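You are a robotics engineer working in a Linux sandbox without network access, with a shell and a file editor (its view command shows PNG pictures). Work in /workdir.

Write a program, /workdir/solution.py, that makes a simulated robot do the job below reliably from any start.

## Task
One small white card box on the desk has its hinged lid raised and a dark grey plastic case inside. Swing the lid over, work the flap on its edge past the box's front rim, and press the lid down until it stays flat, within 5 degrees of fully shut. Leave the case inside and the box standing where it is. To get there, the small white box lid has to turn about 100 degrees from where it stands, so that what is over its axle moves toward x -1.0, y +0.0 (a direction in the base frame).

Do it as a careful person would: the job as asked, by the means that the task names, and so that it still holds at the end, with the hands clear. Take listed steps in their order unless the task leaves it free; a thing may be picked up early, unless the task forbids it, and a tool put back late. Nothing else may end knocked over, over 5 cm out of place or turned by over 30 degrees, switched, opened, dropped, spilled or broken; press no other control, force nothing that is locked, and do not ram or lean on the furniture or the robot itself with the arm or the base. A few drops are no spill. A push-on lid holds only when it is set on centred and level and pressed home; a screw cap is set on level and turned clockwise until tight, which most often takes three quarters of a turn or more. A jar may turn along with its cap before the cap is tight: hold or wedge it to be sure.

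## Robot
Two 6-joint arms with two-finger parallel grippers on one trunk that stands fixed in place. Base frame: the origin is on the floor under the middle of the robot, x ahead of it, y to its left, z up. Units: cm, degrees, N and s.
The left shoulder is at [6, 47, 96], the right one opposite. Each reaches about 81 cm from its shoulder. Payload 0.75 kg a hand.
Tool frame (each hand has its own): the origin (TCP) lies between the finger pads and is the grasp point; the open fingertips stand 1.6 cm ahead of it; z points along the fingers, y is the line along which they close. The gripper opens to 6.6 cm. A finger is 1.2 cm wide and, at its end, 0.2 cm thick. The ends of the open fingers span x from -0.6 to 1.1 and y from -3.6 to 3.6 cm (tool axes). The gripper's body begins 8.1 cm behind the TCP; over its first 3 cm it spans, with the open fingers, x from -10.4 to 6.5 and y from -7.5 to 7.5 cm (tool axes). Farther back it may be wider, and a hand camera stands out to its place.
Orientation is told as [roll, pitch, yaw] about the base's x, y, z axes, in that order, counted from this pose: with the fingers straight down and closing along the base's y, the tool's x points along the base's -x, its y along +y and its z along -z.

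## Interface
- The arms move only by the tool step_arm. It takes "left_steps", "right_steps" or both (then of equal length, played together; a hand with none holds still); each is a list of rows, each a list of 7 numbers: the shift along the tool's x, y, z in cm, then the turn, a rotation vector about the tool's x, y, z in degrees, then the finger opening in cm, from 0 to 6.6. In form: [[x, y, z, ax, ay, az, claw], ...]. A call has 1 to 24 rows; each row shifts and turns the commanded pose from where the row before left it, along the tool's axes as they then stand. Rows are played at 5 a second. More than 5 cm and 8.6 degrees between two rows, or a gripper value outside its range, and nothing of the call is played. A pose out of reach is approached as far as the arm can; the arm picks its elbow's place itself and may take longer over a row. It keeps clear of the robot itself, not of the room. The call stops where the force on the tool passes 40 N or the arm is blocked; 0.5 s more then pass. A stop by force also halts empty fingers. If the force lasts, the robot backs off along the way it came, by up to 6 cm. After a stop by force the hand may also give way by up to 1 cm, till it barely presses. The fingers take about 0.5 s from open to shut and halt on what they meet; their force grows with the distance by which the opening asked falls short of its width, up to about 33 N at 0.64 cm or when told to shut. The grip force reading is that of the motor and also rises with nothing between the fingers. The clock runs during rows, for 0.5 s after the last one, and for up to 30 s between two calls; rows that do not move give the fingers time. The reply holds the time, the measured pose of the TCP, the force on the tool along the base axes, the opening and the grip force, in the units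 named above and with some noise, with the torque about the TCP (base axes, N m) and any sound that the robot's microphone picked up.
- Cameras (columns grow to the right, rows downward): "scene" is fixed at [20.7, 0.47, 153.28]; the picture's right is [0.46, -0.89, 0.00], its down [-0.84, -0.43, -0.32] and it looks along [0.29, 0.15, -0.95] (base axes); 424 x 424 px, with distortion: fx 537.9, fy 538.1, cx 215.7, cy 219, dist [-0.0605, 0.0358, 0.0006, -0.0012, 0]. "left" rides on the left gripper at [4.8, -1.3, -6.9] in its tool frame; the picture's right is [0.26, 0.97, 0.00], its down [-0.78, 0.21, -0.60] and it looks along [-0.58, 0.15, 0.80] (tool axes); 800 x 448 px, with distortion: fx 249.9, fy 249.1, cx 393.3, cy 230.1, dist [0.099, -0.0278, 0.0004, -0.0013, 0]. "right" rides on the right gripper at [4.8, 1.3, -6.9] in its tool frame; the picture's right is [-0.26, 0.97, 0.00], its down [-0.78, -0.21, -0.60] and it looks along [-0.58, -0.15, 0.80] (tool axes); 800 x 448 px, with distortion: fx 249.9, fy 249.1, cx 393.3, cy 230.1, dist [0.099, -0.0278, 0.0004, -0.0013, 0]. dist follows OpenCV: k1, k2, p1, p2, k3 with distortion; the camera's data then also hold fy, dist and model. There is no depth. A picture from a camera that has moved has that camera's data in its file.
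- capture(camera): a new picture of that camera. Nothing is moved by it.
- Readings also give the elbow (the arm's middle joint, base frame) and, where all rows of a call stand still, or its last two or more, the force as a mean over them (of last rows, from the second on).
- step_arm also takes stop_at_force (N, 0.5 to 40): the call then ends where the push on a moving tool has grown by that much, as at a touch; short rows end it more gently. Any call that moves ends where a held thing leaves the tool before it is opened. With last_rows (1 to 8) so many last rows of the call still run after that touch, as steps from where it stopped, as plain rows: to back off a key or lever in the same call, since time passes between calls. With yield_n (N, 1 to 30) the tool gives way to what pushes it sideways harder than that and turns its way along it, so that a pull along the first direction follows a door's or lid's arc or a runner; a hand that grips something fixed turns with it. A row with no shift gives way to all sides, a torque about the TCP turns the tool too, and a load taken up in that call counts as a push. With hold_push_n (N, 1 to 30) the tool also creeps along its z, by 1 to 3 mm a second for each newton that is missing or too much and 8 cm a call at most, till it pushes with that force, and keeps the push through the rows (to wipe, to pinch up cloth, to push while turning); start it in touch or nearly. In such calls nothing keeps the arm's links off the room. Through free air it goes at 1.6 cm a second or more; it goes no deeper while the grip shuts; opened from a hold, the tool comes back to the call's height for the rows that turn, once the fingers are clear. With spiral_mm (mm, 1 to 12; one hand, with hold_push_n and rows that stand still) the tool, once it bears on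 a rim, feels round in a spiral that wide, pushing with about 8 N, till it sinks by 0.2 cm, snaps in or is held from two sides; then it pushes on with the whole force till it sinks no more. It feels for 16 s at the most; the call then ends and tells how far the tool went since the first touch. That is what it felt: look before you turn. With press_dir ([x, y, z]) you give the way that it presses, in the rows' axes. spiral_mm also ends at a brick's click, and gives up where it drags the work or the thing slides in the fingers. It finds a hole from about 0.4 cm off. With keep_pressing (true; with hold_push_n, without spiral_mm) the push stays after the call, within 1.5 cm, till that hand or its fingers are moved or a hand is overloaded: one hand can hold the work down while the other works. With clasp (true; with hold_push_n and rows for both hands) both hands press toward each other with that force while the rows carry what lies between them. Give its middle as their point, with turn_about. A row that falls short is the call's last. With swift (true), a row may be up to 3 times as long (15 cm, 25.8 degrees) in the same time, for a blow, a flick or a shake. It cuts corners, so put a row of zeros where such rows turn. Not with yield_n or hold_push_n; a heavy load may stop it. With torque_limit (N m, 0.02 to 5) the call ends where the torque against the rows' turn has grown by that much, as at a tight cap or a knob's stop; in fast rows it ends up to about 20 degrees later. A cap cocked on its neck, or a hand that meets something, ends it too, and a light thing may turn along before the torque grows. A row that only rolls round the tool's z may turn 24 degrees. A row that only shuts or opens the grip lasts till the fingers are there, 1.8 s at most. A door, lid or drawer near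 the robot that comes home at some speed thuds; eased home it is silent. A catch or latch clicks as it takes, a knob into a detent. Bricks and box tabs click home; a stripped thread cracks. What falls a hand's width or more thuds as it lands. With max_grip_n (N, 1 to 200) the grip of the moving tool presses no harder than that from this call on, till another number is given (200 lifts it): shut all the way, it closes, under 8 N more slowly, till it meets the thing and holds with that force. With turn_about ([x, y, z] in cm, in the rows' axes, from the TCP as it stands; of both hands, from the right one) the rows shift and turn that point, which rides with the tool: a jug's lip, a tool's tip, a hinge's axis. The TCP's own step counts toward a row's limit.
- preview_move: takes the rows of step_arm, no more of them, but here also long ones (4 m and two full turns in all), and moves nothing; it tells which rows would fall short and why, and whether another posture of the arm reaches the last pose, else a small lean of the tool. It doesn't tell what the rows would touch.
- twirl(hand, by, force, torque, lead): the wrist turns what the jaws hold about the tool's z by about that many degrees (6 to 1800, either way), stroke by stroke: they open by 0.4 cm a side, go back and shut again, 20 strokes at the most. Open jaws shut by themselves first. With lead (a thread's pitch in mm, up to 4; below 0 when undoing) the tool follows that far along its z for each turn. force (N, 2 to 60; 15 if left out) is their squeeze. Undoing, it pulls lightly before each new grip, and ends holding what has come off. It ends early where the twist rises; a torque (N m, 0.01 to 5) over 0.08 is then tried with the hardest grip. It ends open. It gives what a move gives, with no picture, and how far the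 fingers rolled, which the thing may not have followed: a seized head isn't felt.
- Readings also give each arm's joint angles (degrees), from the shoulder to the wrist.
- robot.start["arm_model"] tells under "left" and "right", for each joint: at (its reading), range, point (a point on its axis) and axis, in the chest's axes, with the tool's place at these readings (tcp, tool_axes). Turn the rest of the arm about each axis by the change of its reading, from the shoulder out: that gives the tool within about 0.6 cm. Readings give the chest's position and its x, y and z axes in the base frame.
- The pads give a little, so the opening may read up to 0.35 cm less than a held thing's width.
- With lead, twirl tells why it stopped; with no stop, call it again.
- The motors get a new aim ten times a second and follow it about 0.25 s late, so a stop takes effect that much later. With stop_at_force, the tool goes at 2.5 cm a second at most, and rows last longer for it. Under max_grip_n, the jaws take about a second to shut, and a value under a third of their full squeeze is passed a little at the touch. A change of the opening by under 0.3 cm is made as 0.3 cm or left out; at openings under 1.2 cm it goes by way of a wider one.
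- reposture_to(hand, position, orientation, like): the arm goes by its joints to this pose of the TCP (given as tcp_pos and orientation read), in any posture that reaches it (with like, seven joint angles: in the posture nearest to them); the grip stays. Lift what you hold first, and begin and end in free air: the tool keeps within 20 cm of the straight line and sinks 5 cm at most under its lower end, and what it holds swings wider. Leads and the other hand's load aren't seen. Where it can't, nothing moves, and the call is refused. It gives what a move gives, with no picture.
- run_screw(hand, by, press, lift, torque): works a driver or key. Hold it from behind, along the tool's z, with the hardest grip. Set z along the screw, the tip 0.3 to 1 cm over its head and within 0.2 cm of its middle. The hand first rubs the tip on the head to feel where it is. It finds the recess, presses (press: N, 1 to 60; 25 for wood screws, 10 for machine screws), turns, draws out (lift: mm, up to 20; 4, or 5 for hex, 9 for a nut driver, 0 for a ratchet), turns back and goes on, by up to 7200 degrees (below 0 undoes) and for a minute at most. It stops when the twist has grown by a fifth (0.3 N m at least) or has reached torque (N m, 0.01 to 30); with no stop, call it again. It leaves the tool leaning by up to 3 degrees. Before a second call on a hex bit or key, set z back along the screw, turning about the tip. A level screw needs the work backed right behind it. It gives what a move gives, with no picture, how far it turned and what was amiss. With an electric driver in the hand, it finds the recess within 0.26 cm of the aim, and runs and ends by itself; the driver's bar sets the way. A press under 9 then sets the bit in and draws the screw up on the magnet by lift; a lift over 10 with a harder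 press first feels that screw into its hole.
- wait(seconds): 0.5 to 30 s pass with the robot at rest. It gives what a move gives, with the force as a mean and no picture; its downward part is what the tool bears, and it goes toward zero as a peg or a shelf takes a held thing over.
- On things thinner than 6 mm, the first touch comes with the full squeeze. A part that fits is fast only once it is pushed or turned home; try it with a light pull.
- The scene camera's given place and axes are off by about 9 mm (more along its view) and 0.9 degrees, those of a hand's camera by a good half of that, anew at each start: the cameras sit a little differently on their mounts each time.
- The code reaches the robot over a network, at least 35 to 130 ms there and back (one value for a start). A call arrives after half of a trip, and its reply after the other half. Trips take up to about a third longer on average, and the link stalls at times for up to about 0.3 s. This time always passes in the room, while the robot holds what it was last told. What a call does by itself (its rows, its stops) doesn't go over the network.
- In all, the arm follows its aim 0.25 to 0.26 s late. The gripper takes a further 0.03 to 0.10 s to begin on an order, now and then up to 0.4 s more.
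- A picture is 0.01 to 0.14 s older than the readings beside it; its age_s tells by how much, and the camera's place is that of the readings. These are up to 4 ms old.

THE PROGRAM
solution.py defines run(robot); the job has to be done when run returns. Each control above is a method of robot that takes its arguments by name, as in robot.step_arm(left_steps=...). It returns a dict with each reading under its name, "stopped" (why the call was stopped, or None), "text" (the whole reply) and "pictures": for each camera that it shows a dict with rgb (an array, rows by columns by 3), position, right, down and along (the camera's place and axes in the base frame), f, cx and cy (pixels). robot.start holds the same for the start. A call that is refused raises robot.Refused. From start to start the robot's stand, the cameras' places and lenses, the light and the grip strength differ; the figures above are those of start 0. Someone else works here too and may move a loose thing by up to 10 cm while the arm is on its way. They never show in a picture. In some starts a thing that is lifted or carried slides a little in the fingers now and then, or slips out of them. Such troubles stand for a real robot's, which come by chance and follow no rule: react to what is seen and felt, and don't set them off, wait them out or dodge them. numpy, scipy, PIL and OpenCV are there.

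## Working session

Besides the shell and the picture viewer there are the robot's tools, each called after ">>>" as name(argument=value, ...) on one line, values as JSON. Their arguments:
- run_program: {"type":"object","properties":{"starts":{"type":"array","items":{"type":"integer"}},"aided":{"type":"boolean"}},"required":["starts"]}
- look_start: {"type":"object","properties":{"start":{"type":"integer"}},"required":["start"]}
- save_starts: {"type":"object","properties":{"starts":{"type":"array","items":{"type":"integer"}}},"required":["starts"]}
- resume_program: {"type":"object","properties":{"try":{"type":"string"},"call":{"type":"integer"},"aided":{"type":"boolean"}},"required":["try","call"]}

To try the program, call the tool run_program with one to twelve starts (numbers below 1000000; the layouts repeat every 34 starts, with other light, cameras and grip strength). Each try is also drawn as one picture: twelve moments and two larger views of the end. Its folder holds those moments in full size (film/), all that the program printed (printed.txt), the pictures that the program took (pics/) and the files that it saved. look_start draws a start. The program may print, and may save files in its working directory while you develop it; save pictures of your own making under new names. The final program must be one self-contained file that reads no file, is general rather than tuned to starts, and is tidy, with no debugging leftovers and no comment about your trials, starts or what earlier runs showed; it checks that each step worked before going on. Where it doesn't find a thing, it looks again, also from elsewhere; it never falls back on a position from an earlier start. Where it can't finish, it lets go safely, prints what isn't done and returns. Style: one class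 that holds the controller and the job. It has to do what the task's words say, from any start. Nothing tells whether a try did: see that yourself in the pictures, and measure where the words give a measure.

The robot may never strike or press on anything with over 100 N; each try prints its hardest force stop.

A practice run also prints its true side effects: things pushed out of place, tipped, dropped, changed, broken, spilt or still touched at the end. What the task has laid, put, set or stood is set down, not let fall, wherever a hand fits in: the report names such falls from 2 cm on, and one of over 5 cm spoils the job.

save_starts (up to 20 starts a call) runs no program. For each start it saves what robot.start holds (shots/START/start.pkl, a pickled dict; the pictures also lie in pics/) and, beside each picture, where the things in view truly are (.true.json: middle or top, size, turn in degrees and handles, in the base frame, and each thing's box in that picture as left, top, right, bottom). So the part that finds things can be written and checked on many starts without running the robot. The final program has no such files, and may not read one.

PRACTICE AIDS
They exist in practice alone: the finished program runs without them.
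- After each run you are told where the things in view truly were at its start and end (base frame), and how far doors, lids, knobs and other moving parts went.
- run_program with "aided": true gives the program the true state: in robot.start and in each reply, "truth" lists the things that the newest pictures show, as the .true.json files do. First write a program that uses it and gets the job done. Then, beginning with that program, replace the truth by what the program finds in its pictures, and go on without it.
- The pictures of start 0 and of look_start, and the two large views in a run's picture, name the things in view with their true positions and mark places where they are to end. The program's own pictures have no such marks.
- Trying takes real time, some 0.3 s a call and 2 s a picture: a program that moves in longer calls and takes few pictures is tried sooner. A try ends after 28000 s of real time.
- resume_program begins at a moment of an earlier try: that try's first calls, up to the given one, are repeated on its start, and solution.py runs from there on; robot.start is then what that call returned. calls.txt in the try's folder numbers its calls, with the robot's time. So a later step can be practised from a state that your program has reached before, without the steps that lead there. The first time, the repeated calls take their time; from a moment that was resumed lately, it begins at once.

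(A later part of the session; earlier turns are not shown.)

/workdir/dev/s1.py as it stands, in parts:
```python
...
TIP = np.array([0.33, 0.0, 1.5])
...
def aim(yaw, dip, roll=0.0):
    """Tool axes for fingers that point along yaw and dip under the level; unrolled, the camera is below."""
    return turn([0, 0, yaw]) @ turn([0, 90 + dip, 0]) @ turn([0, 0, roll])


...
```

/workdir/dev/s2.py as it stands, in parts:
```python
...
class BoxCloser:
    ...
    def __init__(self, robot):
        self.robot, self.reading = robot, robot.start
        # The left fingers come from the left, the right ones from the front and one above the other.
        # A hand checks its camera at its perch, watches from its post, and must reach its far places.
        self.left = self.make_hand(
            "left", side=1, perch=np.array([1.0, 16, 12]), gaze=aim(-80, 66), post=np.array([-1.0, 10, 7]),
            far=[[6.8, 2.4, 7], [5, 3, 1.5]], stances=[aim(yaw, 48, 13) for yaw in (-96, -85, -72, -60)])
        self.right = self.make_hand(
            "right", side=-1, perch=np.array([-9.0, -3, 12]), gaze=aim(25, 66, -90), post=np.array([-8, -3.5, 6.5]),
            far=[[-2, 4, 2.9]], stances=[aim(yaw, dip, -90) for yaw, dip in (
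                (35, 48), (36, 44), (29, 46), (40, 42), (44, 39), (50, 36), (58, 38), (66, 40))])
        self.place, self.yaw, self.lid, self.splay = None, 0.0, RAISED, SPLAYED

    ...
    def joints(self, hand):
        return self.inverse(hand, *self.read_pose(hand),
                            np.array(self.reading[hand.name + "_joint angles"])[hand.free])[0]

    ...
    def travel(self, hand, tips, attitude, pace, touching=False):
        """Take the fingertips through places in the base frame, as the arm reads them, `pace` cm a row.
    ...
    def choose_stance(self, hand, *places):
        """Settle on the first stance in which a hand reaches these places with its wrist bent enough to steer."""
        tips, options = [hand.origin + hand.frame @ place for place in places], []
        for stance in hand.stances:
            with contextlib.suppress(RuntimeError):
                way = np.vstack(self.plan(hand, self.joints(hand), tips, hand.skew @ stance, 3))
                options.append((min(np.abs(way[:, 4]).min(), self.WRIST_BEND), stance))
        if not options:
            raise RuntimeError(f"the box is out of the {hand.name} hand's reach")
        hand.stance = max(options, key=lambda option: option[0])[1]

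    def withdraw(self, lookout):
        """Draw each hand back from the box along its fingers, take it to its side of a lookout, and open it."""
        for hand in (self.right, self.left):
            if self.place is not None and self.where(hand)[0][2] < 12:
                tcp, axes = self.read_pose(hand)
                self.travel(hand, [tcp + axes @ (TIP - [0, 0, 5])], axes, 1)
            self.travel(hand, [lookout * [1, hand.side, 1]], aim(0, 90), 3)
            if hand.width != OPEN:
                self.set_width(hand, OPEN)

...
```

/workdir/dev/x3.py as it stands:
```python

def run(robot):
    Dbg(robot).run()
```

>>> run_program(starts=[2009,1001,1002], aided=true)

```text
start 2009: the program ran to its end; ended at 148 s after 84 calls; force stops 0; side effects: none; picture: runs/042_start2009/film.png
truly, at the start (base frame, cm): small white box lid middle [54.0, 6.1, 76.4], turned to 99.6 degrees (shut 0.0, open 150.0); small white box tuck flap middle [54.1, 6.1, 79.5], turned to -36.6 degrees (shut -40.0, open 20.0); board case middle [50.5, 6.0, 72.0], turned -90.0 degrees; small white box middle [50.4, 6.0, 71.9], turned -90.0 degrees; brown camera box middle [55.5, 5.1, 73.0], turned -91.0 degrees; brown camera box lid middle [57.0, 5.1, 73.0], turned to -0.0 degrees (shut 0.0, open 150.0); headphones middle [69.6, -3.9, 74.4], turned -90.0 degrees; right ear cup middle [66.7, 3.1, 75.6], turned to 0.0 degrees (shut 0.0, open 25.0); desk crank middle [40.7, 9.6, 60.2], turned to -0.0 degrees (shut 0.0, open 14400.0); left ear cup middle [72.5, 3.1, 75.6], turned to -0.0 degrees (shut 0.0, open -25.0); headphone pouch middle [74.5, 0.9, 71.2], turned -90.0 degrees
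truly, at the end (base frame, cm): small white box lid middle [50.6, 6.2, 73.3], turned to -0.0 degrees (shut 0.0, open 150.0); small white box middle [50.6, 6.2, 71.9], turned -90.0 degrees; brown camera box middle [55.5, 5.1, 73.0], turned -91.0 degrees; brown camera box lid middle [57.0, 5.1, 73.0], turned to -0.0 degrees (shut 0.0, open 150.0); computer mouse middle [45.8, 35.5, 59.0], turned -77.0 degrees; desk crank middle [40.7, 9.6, 60.2], turned to -0.0 degrees (shut 0.0, open 14400.0); right key middle [39.6, 47.0, 59.3], slid to -0.0 (shut 0.0, open 0.4)
truly, parts that move: small white box lid turns from 0 (shut) to 150 (open) degrees: 99.6 at the start, -0 to 99.6 on the way, -0 at the end; small white box tuck flap turns from -40 (shut) to 20 (open) degrees: -36.6 at the start, -36.9 to 20 on the way, -0.2 at the end; brown camera box lid turns from 0 (shut) to 150 (open) degrees: -0 at the start, -0 to -0 on the way, -0 at the end; right ear cup turns from 0 (shut) to 25 (open) degrees: 0 at the start, 0 to 0 on the way, 0 at the end; desk crank turns from 0 (shut) to 14400 (open) degrees: -0 at the start, -0 to -0 on the way, -0 at the end; left ear cup turns from 0 (shut) to -25 (open) degrees: -0 at the start, -0 to -0 on the way, -0 at the end; right key slides from 0 (shut) to 4 (open) mm: -0 at the start, -0 to -0 on the way, -0 at the end; Up key slides from 0 (shut) to 4 (open) mm: -0 at the start, -0 to -0 on the way, -0 at the end
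FORCED 5; surve  100.1/37 (99.6/-36.6); swing  20.2/38 (20.1/-36.9); tuck_  15.0/-18 (13.1/20.0); [ ([74, 132, 0], [76, 132, 1]) ([73, 99, 2], [76, 99, 42]) ] surve  6.6/-3 (6.1/4.2); surve  0.2/-3 (-0.0/-0.2); The box is shut: its flap is inside and its lid 0.2 degrees from flat.

start 1001: the program ran to its end; ended at 139 s after 83 calls; force stops 0; side effects: none; picture: runs/042_start1001/film.png
truly, at the start (base frame, cm): small white box lid middle [49.0, -3.9, 76.4], turned to 99.6 degrees (shut 0.0, open 150.0); small white box tuck flap middle [49.1, -3.9, 79.5], turned to -36.6 degrees (shut -40.0, open 20.0); brown camera box middle [50.5, -4.9, 73.0], turned -91.0 degrees; board case middle [45.5, -4.0, 72.0], turned -90.0 degrees; small white box middle [45.4, -4.0, 71.9], turned -90.0 degrees; brown camera box lid middle [52.0, -4.9, 73.0], turned to -0.0 degrees (shut 0.0, open 150.0); right ear cup middle [61.7, -6.9, 75.6], turned to 0.0 degrees (shut 0.0, open 25.0); headphones middle [64.6, -13.9, 74.4], turned -90.0 degrees; left ear cup middle [67.5, -6.9, 75.6], turned to -0.0 degrees (shut 0.0, open -25.0); headphone pouch middle [69.5, -9.2, 71.2], turned -90.0 degrees; desk crank middle [35.7, -0.4, 60.2], turned to -0.0 degrees (shut 0.0, open 14400.0)
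truly, at the end (base frame, cm): small white box lid middle [45.4, -3.9, 74.2], turned to 17.3 degrees (shut 0.0, open 150.0); small white box tuck flap middle [42.3, -4.1, 74.7], turned to -36.9 degrees (shut -40.0, open 20.0); board case middle [45.4, -3.9, 72.0], turned -86.0 degrees; small white box middle [45.2, -3.9, 71.9], turned -86.0 degrees; brown camera box middle [50.5, -4.9, 73.0], turned -91.0 degrees; brown camera box lid middle [52.0, -4.9, 73.0], turned to -0.0 degrees (shut 0.0, open 150.0); right ear cup middle [61.7, -6.9, 75.6], turned to 0.0 degrees (shut 0.0, open 25.0); desk crank middle [35.7, -0.4, 60.2], turned to -0.0 degrees (shut 0.0, open 14400.0); headphones middle [64.6, -13.9, 74.4], turned -90.0 degrees; left ear cup middle [67.5, -6.9, 75.6], turned to -0.0 degrees (shut 0.0, open -25.0); headphone pouch middle [69.5, -9.2, 71.2], turned -90.0 degrees; wooden writing slope middle [50.7, 52.4, 74.1], turned -89.0 degrees; right key middle [34.6, 37.0, 59.3], slid to -0.0 (shut 0.0, open 0.4); computer mouse middle [40.8, 25.5, 59.0], turned -77.0 degrees; down key middle [34.6, 38.9, 59.3], slid to -0.0 (shut 0.0, open 0.4); left key middle [34.6, 40.8, 59.3], slid to -0.0 (shut 0.0, open 0.4)
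truly, parts that move: small white box lid turns from 0 (shut) to 150 (open) degrees: 99.6 at the start, 17.3 to 99.6 on the way, 17.3 at the end; small white box tuck flap turns from -40 (shut) to 20 (open) degrees: -36.6 at the start, -36.9 to -36.6 on the way, -36.9 at the end; brown camera box lid turns from 0 (shut) to 150 (open) degrees: -0 at the start, -0 to -0 on the way, -0 at the end; right ear cup turns from 0 (shut) to 25 (open) degrees: 0 at the start, 0 to 0 on the way, 0 at the end; left ear cup turns from 0 (shut) to -25 (open) degrees: -0 at the start, -0 to -0 on the way, -0 at the end; desk crank turns from 0 (shut) to 14400 (open) degrees: -0 at the start, -0 to -0 on the way, -0 at the end; right key slides from 0 (shut) to 4 (open) mm: -0 at the start, -0 to -0 on the way, -0 at the end; down key slides from 0 (shut) to 4 (open) mm: -0 at the start, -0 to -0 on the way, -0 at the end
FORCED 7; Drawing back: the box is out of the right hand's reach.
left stance 1; surve  99.5/37 (99.6/-36.6); swing  19.3/36 (18.8/-36.9); Drawing back: the right camera does not show the box where it was.
Drawing back: the right hand does not reach its place.
surve  17.6/37 (17.3/-36.9); Drawing back: the right camera does not show the box where it was.
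Drawing back: the right hand does not reach its place.
SHORT right 129.3; SHORT right 130.0; Not done: the box is not known to be shut, as the right hand does not reach its place.

start 1002: the program ran to its end; ended at 110 s after 79 calls; force stops 0; side effects: none; picture: runs/042_start1002/film.png
truly, at the start (base frame, cm): small white box lid middle [49.0, 1.1, 76.4], turned to 99.6 degrees (shut 0.0, open 150.0); small white box tuck flap middle [49.1, 1.1, 79.5], turned to -36.6 degrees (shut -40.0, open 20.0); board case middle [45.5, 1.0, 72.0], turned -90.0 degrees; brown camera box middle [50.5, 0.1, 73.0], turned -91.0 degrees; small white box middle [45.4, 1.0, 71.9], turned -90.0 degrees; brown camera box lid middle [52.0, 0.1, 73.0], turned to -0.0 degrees (shut 0.0, open 150.0); right ear cup middle [61.7, -1.9, 75.6], turned to 0.0 degrees (shut 0.0, open 25.0); headphones middle [64.6, -8.9, 74.4], turned -90.0 degrees; left ear cup middle [67.5, -1.9, 75.6], turned to -0.0 degrees (shut 0.0, open -25.0); headphone pouch middle [69.5, -4.2, 71.2], turned -90.0 degrees; desk crank middle [35.7, 4.6, 60.2], turned to -0.0 degrees (shut 0.0, open 14400.0); right speaker grille middle [76.1, 23.3, 84.9], turned -91.0 degrees
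truly, at the end (base frame, cm): small white box lid middle [45.4, 1.2, 73.3], turned to -0.0 degrees (shut 0.0, open 150.0); small white box middle [45.4, 1.2, 71.9], turned -88.0 degrees; brown camera box middle [50.5, 0.1, 73.0], turned -91.0 degrees; brown camera box lid middle [52.0, 0.1, 73.0], turned to -0.0 degrees (shut 0.0, open 150.0); computer mouse middle [40.8, 30.5, 59.0], turned -77.0 degrees; wooden writing slope middle [50.7, 57.4, 74.1], turned -89.0 degrees; headphones middle [64.6, -8.9, 74.4], turned -90.0 degrees; right speaker grille middle [76.1, 23.3, 84.9], turned -91.0 degrees; mouse mat middle [43.9, 30.4, 56.9], turned -90.0 degrees; right ear cup middle [61.7, -1.9, 75.6], turned to 0.0 degrees (shut 0.0, open 25.0)
truly, parts that move: small white box lid turns from 0 (shut) to 150 (open) degrees: 99.6 at the start, -0 to 99.6 on the way, -0 at the end; small white box tuck flap turns from -40 (shut) to 20 (open) degrees: -36.6 at the start, -36.9 to 20 on the way, -0.2 at the end; brown camera box lid turns from 0 (shut) to 150 (open) degrees: -0 at the start, -0 to -0 on the way, -0 at the end; right ear cup turns from 0 (shut) to 25 (open) degrees: 0 at the start, 0 to 0 on the way, 0 at the end; left ear cup turns from 0 (shut) to -25 (open) degrees: -0 at the start, -0 to -0 on the way, -0 at the end; desk crank turns from 0 (shut) to 14400 (open) degrees: -0 at the start, -0 to -0 on the way, -0 at the end; right key slides from 0 (shut) to 4 (open) mm: -0 at the start, -0 to -0 on the way, -0 at the end; down key slides from 0 (shut) to 4 (open) mm: -0 at the start, -0 to -0 on the way, -0 at the end
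FORCED 2; surve  100.1/37 (99.6/-36.6); swing  18.4/34 (17.9/-36.9); tuck_  16.3/-20 (15.9/20.0); [ ([73, 126, 0], [75, 126, 1]) ([73, 93, 1], [75, 93, 42]) ] surve  6.4/-3 (5.4/3.9); surve  0.0/-3 (-0.0/-0.2); The box is shut: its flap is inside and its lid 0.0 degrees from flat.
```

```bash
cd /workdir; ls runs | tail -4; grep -v '^corner' runs/042_start1001/log.txt | sed -e 's/skew.*fits/f/' -e 's/  */ /g' | cut -c1-150 | tail -42; python3 - <<'P'
import json,numpy as np
np.set_printoptions(precision=1,suppress=True,linewidth=200)
for l in open('/workdir/runs/042_start1001/joints.jsonl'):
    j=json.loads(l)
    if j['h']=='right': print(j['stage'][:8],'%.1f'%j['t'],np.array(j['j']))
P
```

```text
041_start77
042_start1001
042_start1002
042_start2009
 #46 r ok lid 17.5 sp 36 [62 43 12] [64 46 14] at [-7.01 -3.58 6.1 ] d [0. 0.07 0.01] f 1 [148] TRUE [45.3, -3.9, 71.9] -89.0 lid 17.4 splay 36.9
== tuck_flap
t=64.5 r -> [-5.5 0.5 5.5] err [ 0.06 0.05 -0.07] ('L', array([3.86, 3.69, 1.62]))
 #55 r ok lid 17.6 sp 35 [41 31 16] [41 31 19] at [-5.48 0.62 5.37] d [-0.04 0.07 -0.06] f 9 [145] TRUE [45.3, -4.0, 71.9] -89.0 lid 17.4 splay 36.9
t=68.5 r -> [-4.25 2.6 4.52] err [ 0.04 0.04 -0.02] ('L', array([3.83, 3.67, 1.7 ]))
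 #56 r BAD lid 17.4 sp 34 [ 0 31 40] [ 0 32 40] at [-4.21 2.64 4.5 ] d [0. 0. 0.] f 1 [147] TRUE [45.3, -4.0, 71.9] -89.0 lid 17.3 splay 36.9
== search
== withdraw
== search
== withdraw
scene True [47.2 -5.1 72.6] 1.6 TRUE [45.3, -3.9, 71.9] -88.0 lid 17.3 splay 36.9
== take_posts
stance right 0
t=95.3 r -> [-8. -3.5 11.5] err [0.15 0.06 0.12] 
 #64 r ok lid 17.7 sp 36 [57 53 42] [61 53 43] at [-5.67 -5.31 14.07] d [ 1.87 -1.35 2.87] f 8 [160] TRUE [45.3, -3.9, 71.9] -88.0 lid 17.3 splay 36.9
stance right 0
t=99.5 r -> [-8. -3.5 6.5] err [0.01 0.13 0.12] 
stance left 0
t=104.0 l -> [-1. 10. 12.] err [ 0.03 -0.02 0.18] 
 #68 l ok lid 17.3 sp 36 [88 99 41] [ 88 101 43] at [-1.61 10.38 9.85] d [-0.79 0.06 -2.01] f 8 [163] TRUE [45.3, -3.9, 71.9] -88.0 lid 17.3 splay 36.
stance left 0
t=106.3 l -> [-1. 10. 7.] err [-0. -0.16 0.04] 
== survey
 #80 r ok lid 17.6 sp 35 [64 45 41] [66 45 43] at [-7.27 -3.88 6.24] d [ 0.34 -0.08 0.03] f 8 [156] TRUE [45.3, -3.9, 71.9] -88.0 lid 17.3 splay 36.9
 #84 l ok lid 17.2 sp 35 [ 78 107 39] [ 96 109 42] at [-0.93 10.17 6.55] d [-0.08 -0.02 -0.17] f 8 [172] TRUE [45.3, -3.9, 71.9] -88.0 lid 17.3 splay 
== back_box
t=112.5 l -> [3.5 7. 6.5] err [-0.18 -0.17 -0.13] 
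 #91 l ok lid 17.7 sp 37 [84 67 5] [90 67 7] at [3.62 7.03 6.12] d [ 0.16 -0.13 0.07] f 1 [170] TRUE [45.3, -3.9, 71.9] -88.0 lid 17.3 splay 36.9
t=114.8 l -> [4.4 3.6 1.9] err [-0.1 -0.17 0.1 ] 
 #92 r ok lid 17.6 sp 35 [62 44 40] [65 44 43] at [-7.33 -3.8 6.2 ] d [-0. -0.02 0.01] f 1 [149] TRUE [45.3, -3.9, 71.9] -88.0 lid 17.3 splay 36.9
t=116.6 l -> [4. 3.6 1.9] err [-0.12 0.05 -0.42] 
 #93 r ok lid 17.5 sp 34 [62 44 40] [65 44 43] at [-7.3 -3.75 6.14] d [ 0.02 0.06 -0.05] f 1 [144] TRUE [45.3, -3.9, 71.9] -88.0 lid 17.3 splay 36.9
t=117.7 l -> [3.83 3.6 1.9 ] err [-0.11 0.15 -0.43] 
 #94 r ok lid 17.4 sp 34 [62 45 41] [64 45 43] at [-7.33 -3.61 6.13] d [-0.04 0.13 -0.01] f 1 [152] TRUE [45.2, -3.9, 71.9] -87.0 lid 17.3 splay 36.9
== tuck_flap
t=119.4 r -> [-5.5 0.5 5.5] err [ 0.03 0.04 -0.01] ('L', array([3.69, 3.74, 1.49]))
 #103 r ok lid 17.7 sp 35 [40 30 16] [40 30 18] at [-5.5 0.65 5.48] d [-0.03 0.11 -0.02] f 9 [148] TRUE [45.2, -3.9, 71.9] -87.0 lid 17.3 splay 36.9
t=123.2 r -> [-4.25 2.6 4.53] err [ 0.03 -0.04 -0.06] ('L', array([3.65, 3.72, 1.57]))
 #104 r BAD lid 17.6 sp 33 [ 0 32 41] [ 0 32 41] at [-4.22 2.56 4.48] d [0. 0. 0.] f 1 [150] TRUE [45.2, -3.9, 71.9] -87.0 lid 17.3 splay 36.9
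== search
== withdraw
== withdraw
withdraw 1.6 [ 32.1   0.1 101.7   0.1  77.   32.1]
take_pos 8.5 [ 55.7  24.9  98.9 -20.8  36.8 -44.6]
withdraw 16.9 [ 32.    0.1 101.6   0.   77.4  31.4]
take_pos 27.5 [ 41.6  22.4 119.7 -63.1 -21.1 -44.6]
take_pos 31.0 [ 45.4  34.2 117.8 -43.  -22.6 -62.5]
tuck_fla 64.5 [ 47.8  39.7 106.9 -51.3 -18.5 -52.9]
tuck_fla 68.5 [ 48.3  43.6 100.5 -57.  -16.9 -46.3]
withdraw 70.6 [ 46.6  34.9 110.4 -57.4 -18.2 -47.3]
withdraw 72.1 [ 44.6  25.7 119.  -61.8 -18.9 -44.7]
withdraw 79.0 [ 32.3   1.  101.7  -0.1  77.1  31.5]
take_pos 95.3 [ 40.9  22.3 119.6 -66.5 -21.9 -43.3]
take_pos 99.5 [ 45.3  34.2 118.8 -41.2 -24.3 -66. ]
tuck_fla 119.4 [ 46.8  39.8 107.  -56.3 -20.5 -49.9]
tuck_fla 123.2 [ 47.4  43.7 100.7 -61.1 -19.  -44.4]
withdraw 125.3 [ 45.2  35.1 110.1 -62.9 -20.1 -44.8]
withdraw 126.9 [ 42.8  25.9 118.8 -67.1 -21.3 -42.7]
withdraw 130.0 [ 47.2  12.  126.1 -42.6  -0.7 -22.7]
```

```bash
cd /workdir/dev; python3 - <<'P'
s=open('s2.py').read()
def rep(a,b):
    global s
    if b in s and a not in s: print('already',b[:40]); return
    assert s.count(a)==1,(s.count(a),a)
    s=s.replace(a,b)
rep('''            far=[[-2, 4, 2.9]], stances=[aim(yaw, dip, -90) for yaw, dip in (
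                (35, 48), (36, 44), (29, 46), (40, 42), (44, 39), (50, 36), (58, 38), (66, 40))])
''','''            far=[[-2, 4, 2.9]],
            stances=[aim(yaw, dip, -90) for yaw, dip in ((35, 48), (36, 44), (29, 46), (40, 42), (44, 39), (50, 36))])
''')
rep("min(np.abs(way[:, 4]).min(), self.WRIST_BEND)","min(way[:, 4].min(), self.WRIST_BEND)")
rep('''                self.travel(hand, [tcp + axes @ (TIP - [0, 0, 5])], axes, 1)
            self.travel(hand, [lookout''','''                self.travel(hand, [tcp + axes @ (TIP - [0, 0, 5])], axes, 1)
        for hand in (self.right, self.left):
            self.travel(hand, [lookout''')
open('s2.py','w').write(s)
P
diff s2_h.py s2.py; ./mk.sh s1.py s2.py dv.py dbg.py x3.py; cat x6.py
```

```text
10a11
>     WRIST_BEND = 10.0
24c25,26
<             far=[[-1.8, 4, 2.5]], stances=[aim(yaw, dip, -90) for yaw, dip in ((35, 48), (43, 42), (50, 36))])
---
>             far=[[-2, 4, 2.9]],
>             stances=[aim(yaw, dip, -90) for yaw, dip in ((35, 48), (36, 44), (29, 46), (40, 42), (44, 39), (50, 36))])
36c38
<             name=name, free=free, zero=np.array(model["at"])[free], limits=np.array(model["range"])[free],
---
>             name=name, free=free, zero=np.array(model["at"])[free], limits=np.array(model["range"])[free] + [1, -1],
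104c106
<         rows = []
---
>         orders = [hand.order_joints]
109d110
<                 lag = np.where(hand.sense > 0, hand.lag_up, hand.lag_down)
111,112c112
<                     for _ in range(2):
<                         rows += self.rows_to(hand, np.where(turned, joints - lag, hand.order_joints))
---
>                     orders += [np.where(turned, joints - self.lag(hand), orders[-1])] * 2
115c115
<                 rows += self.rows_to(hand, np.where(moves, joints - lag, hand.order_joints))
---
>                 orders.append(np.where(moves, joints - self.lag(hand), orders[-1]))
117,122c117
<         for first in range(0, len(rows), 24):
<             self.reading = self.robot.step_arm(**{hand.name + "_steps": rows[first:first + 24]})
<             if self.reading["stopped"]:
<                 hand.order = self.read_pose(hand)
<                 hand.order_joints = hand.goal = self.joints(hand)
<                 raise RuntimeError(f"the {hand.name} arm was stopped ({self.reading['stopped']})")
---
>         self.play(hand, orders[1:])
128,135c123,152
<     def rows_to(self, hand, joints):
<         """The rows that take a hand's order on to the pose of these joint angles."""
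<         (start, frame), (tcp, axes, _) = hand.order, self.forward(hand, joints)
<         hand.order, hand.order_joints = (tcp, axes), joints
<         twist = turn_vector(frame.T @ axes)
<         count = int(max(np.linalg.norm(tcp - start) / 4.8, np.linalg.norm(twist) / 8.4)) + 1
<         return [np.r_[(tcp - start) @ frame @ turn(twist * k / count) / count, twist / count, hand.width].tolist()
<                 for k in range(count)]
---
>     @staticmethod
>     def lag(hand):
>         return np.where(hand.sense > 0, hand.lag_up, hand.lag_down)
> 
>     def play(self, hand, orders):
>         """Take a hand's order through these joint angles.
> 
>         The robot takes an order back to where the arm is at a stop, and to what the arm can do
>         at a pose out of reach; the record of the order follows suit.
>         """
>         rows = []
>         for number, order in enumerate(orders, 1):
>             start, frame = hand.order
>             tcp, axes = self.note_order(hand, order)
>             twist = turn_vector(frame.T @ axes)
>             count = int(max(np.linalg.norm(tcp - start) / 4.8, np.linalg.norm(twist) / 8.4)) + 1
>             rows += [[*(tcp - start) @ frame @ turn(twist * k / count) / count, *twist / count, hand.width]
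>                      for k in range(count)]
>             if len(rows) > 20 or number == len(orders):
>                 self.reading, rows = self.robot.step_arm(**{hand.name + "_steps": np.array(rows).tolist()}), []
>                 if self.reading["stopped"]:
>                     self.note_order(hand, self.joints(hand))
>                     raise RuntimeError(f"the {hand.name} arm was stopped ({self.reading['stopped']})")
>                 if f"{hand.name} hand out of reach" in self.reading["text"]:
>                     self.note_order(hand, self.joints(hand) - self.lag(hand))
>                     print('SHORT', hand.name, self.reading['t'], end='; ')  # DBG
> 
>     def note_order(self, hand, joints):
>         hand.order, hand.order_joints = self.forward(hand, joints)[:2], joints
>         return hand.order
154,156c171,173
<     def choose_stance(self, hand):
<         """Settle on the first of a hand's stances in which it reaches its far places."""
<         tips = [hand.origin + hand.frame @ place for place in hand.far]
---
>     def choose_stance(self, hand, *places):
>         """Settle on the first stance in which a hand reaches these places with its wrist bent enough to steer."""
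>         tips, options = [hand.origin + hand.frame @ place for place in places], []
159,162c176,180
<                 self.plan(hand, self.joints(hand), tips, hand.skew @ stance, 3)
<                 hand.stance = stance
<                 return
<         raise RuntimeError(f"the box is out of the {hand.name} hand's reach")
---
>                 way = np.vstack(self.plan(hand, self.joints(hand), tips, hand.skew @ stance, 3))
>                 options.append((min(way[:, 4].min(), self.WRIST_BEND), stance))
>         if not options:
>             raise RuntimeError(f"the box is out of the {hand.name} hand's reach")
>         hand.stance = max(options, key=lambda option: option[0])[1]
169a188
>         for hand in (self.right, self.left):
260a280
>         return fit
271c291
<             self.choose_stance(hand)
---
>             self.choose_stance(hand, hand.post + [0, 0, 5])
274c294
<             self.choose_stance(hand)
---
>             self.choose_stance(hand, hand.post, *hand.far)
334c354
<         self.look(self.right, [lid + change for change in (1.5, 0, -1.5, -3, -4.5)], splays)
---
>         self.look(self.right, [lid + change for change in (5, 3, 1.5, 0, -1.5, -3, -4.5)], splays)
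362,364c382,384
<         """Ease the lid down with the right fingertip."""
<         hand = self.right
<         self.move(hand, [-4, 1, 5], [-2.3, 0.5, 4.4], point=self.NAIL, axes=hand.stance)
---
>         """Ease the lid down with the left fingertips, well in from its edges."""
>         hand, spot = self.left, [-1.7, 2.2]
>         self.move(hand, [-1.5, 4.5, 5.5], [*spot, 4.4], point=CORNER, axes=hand.stance)
366,369c386,388
<         self.move(hand, [-2.3, 0.5, 3.3], point=self.NAIL, pace=0.15, touching=True)
<         for z in (3.05, 2.85, 2.7, 2.55):
<             self.move(hand, [-2.3, 0.5, z], point=self.NAIL, pace=0.04, touching=True)
<             self.look(hand, [0, 1.5, 3, 4.5])
---
>         for z in (3.5, 3.1, 2.85, 2.7, 2.55, 2.4, 2.25):
>             self.move(hand, [*spot, z], point=CORNER, pace=0.06, touching=True)
>             self.lid = self.look(hand, [0, 1.5, 3, 4.5, 6]).lid
372c391
<         self.move(hand, [-2.6, 0.4, 4.2], point=self.NAIL, pace=0.3)
---
>         self.move(hand, [*spot, 5], point=CORNER, pace=0.5)
389c408
<             self.set_width(self.right, self.TUCK_WIDTH)
---
>             self.set_width(self.left, 0.0)
393c412
<                 self.set_width(self.left, 0.0)
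---
>                 self.set_width(self.right, self.TUCK_WIDTH)

class Faulty(Dbg):
    done=set()
    def once(self,k):
        if k in self.done: return False
        self.done.add(k); return True
    def search(self):
        super().search(); print('found',self.place.round(1),round(self.yaw),end='; ')
        if self.once('a'):
            k=int(abs(self.robot.start['left_tcp_pos'][1])*100)%3
            self.place=self.place+[[-4,8,0],[0,-9,0],[5,5,0]][k]
            for h in (self.left,self.right): h.origin=self.place
    def back_box(self):
        if self.once('b'): raise RuntimeError('fault b')
        super().back_box()
    def push_flap(self,*a):
        super().push_flap(*a)
        if a[1]<5.8 and self.once('c'): raise RuntimeError('fault c')
def run(robot):
    Faulty(robot).run()
```

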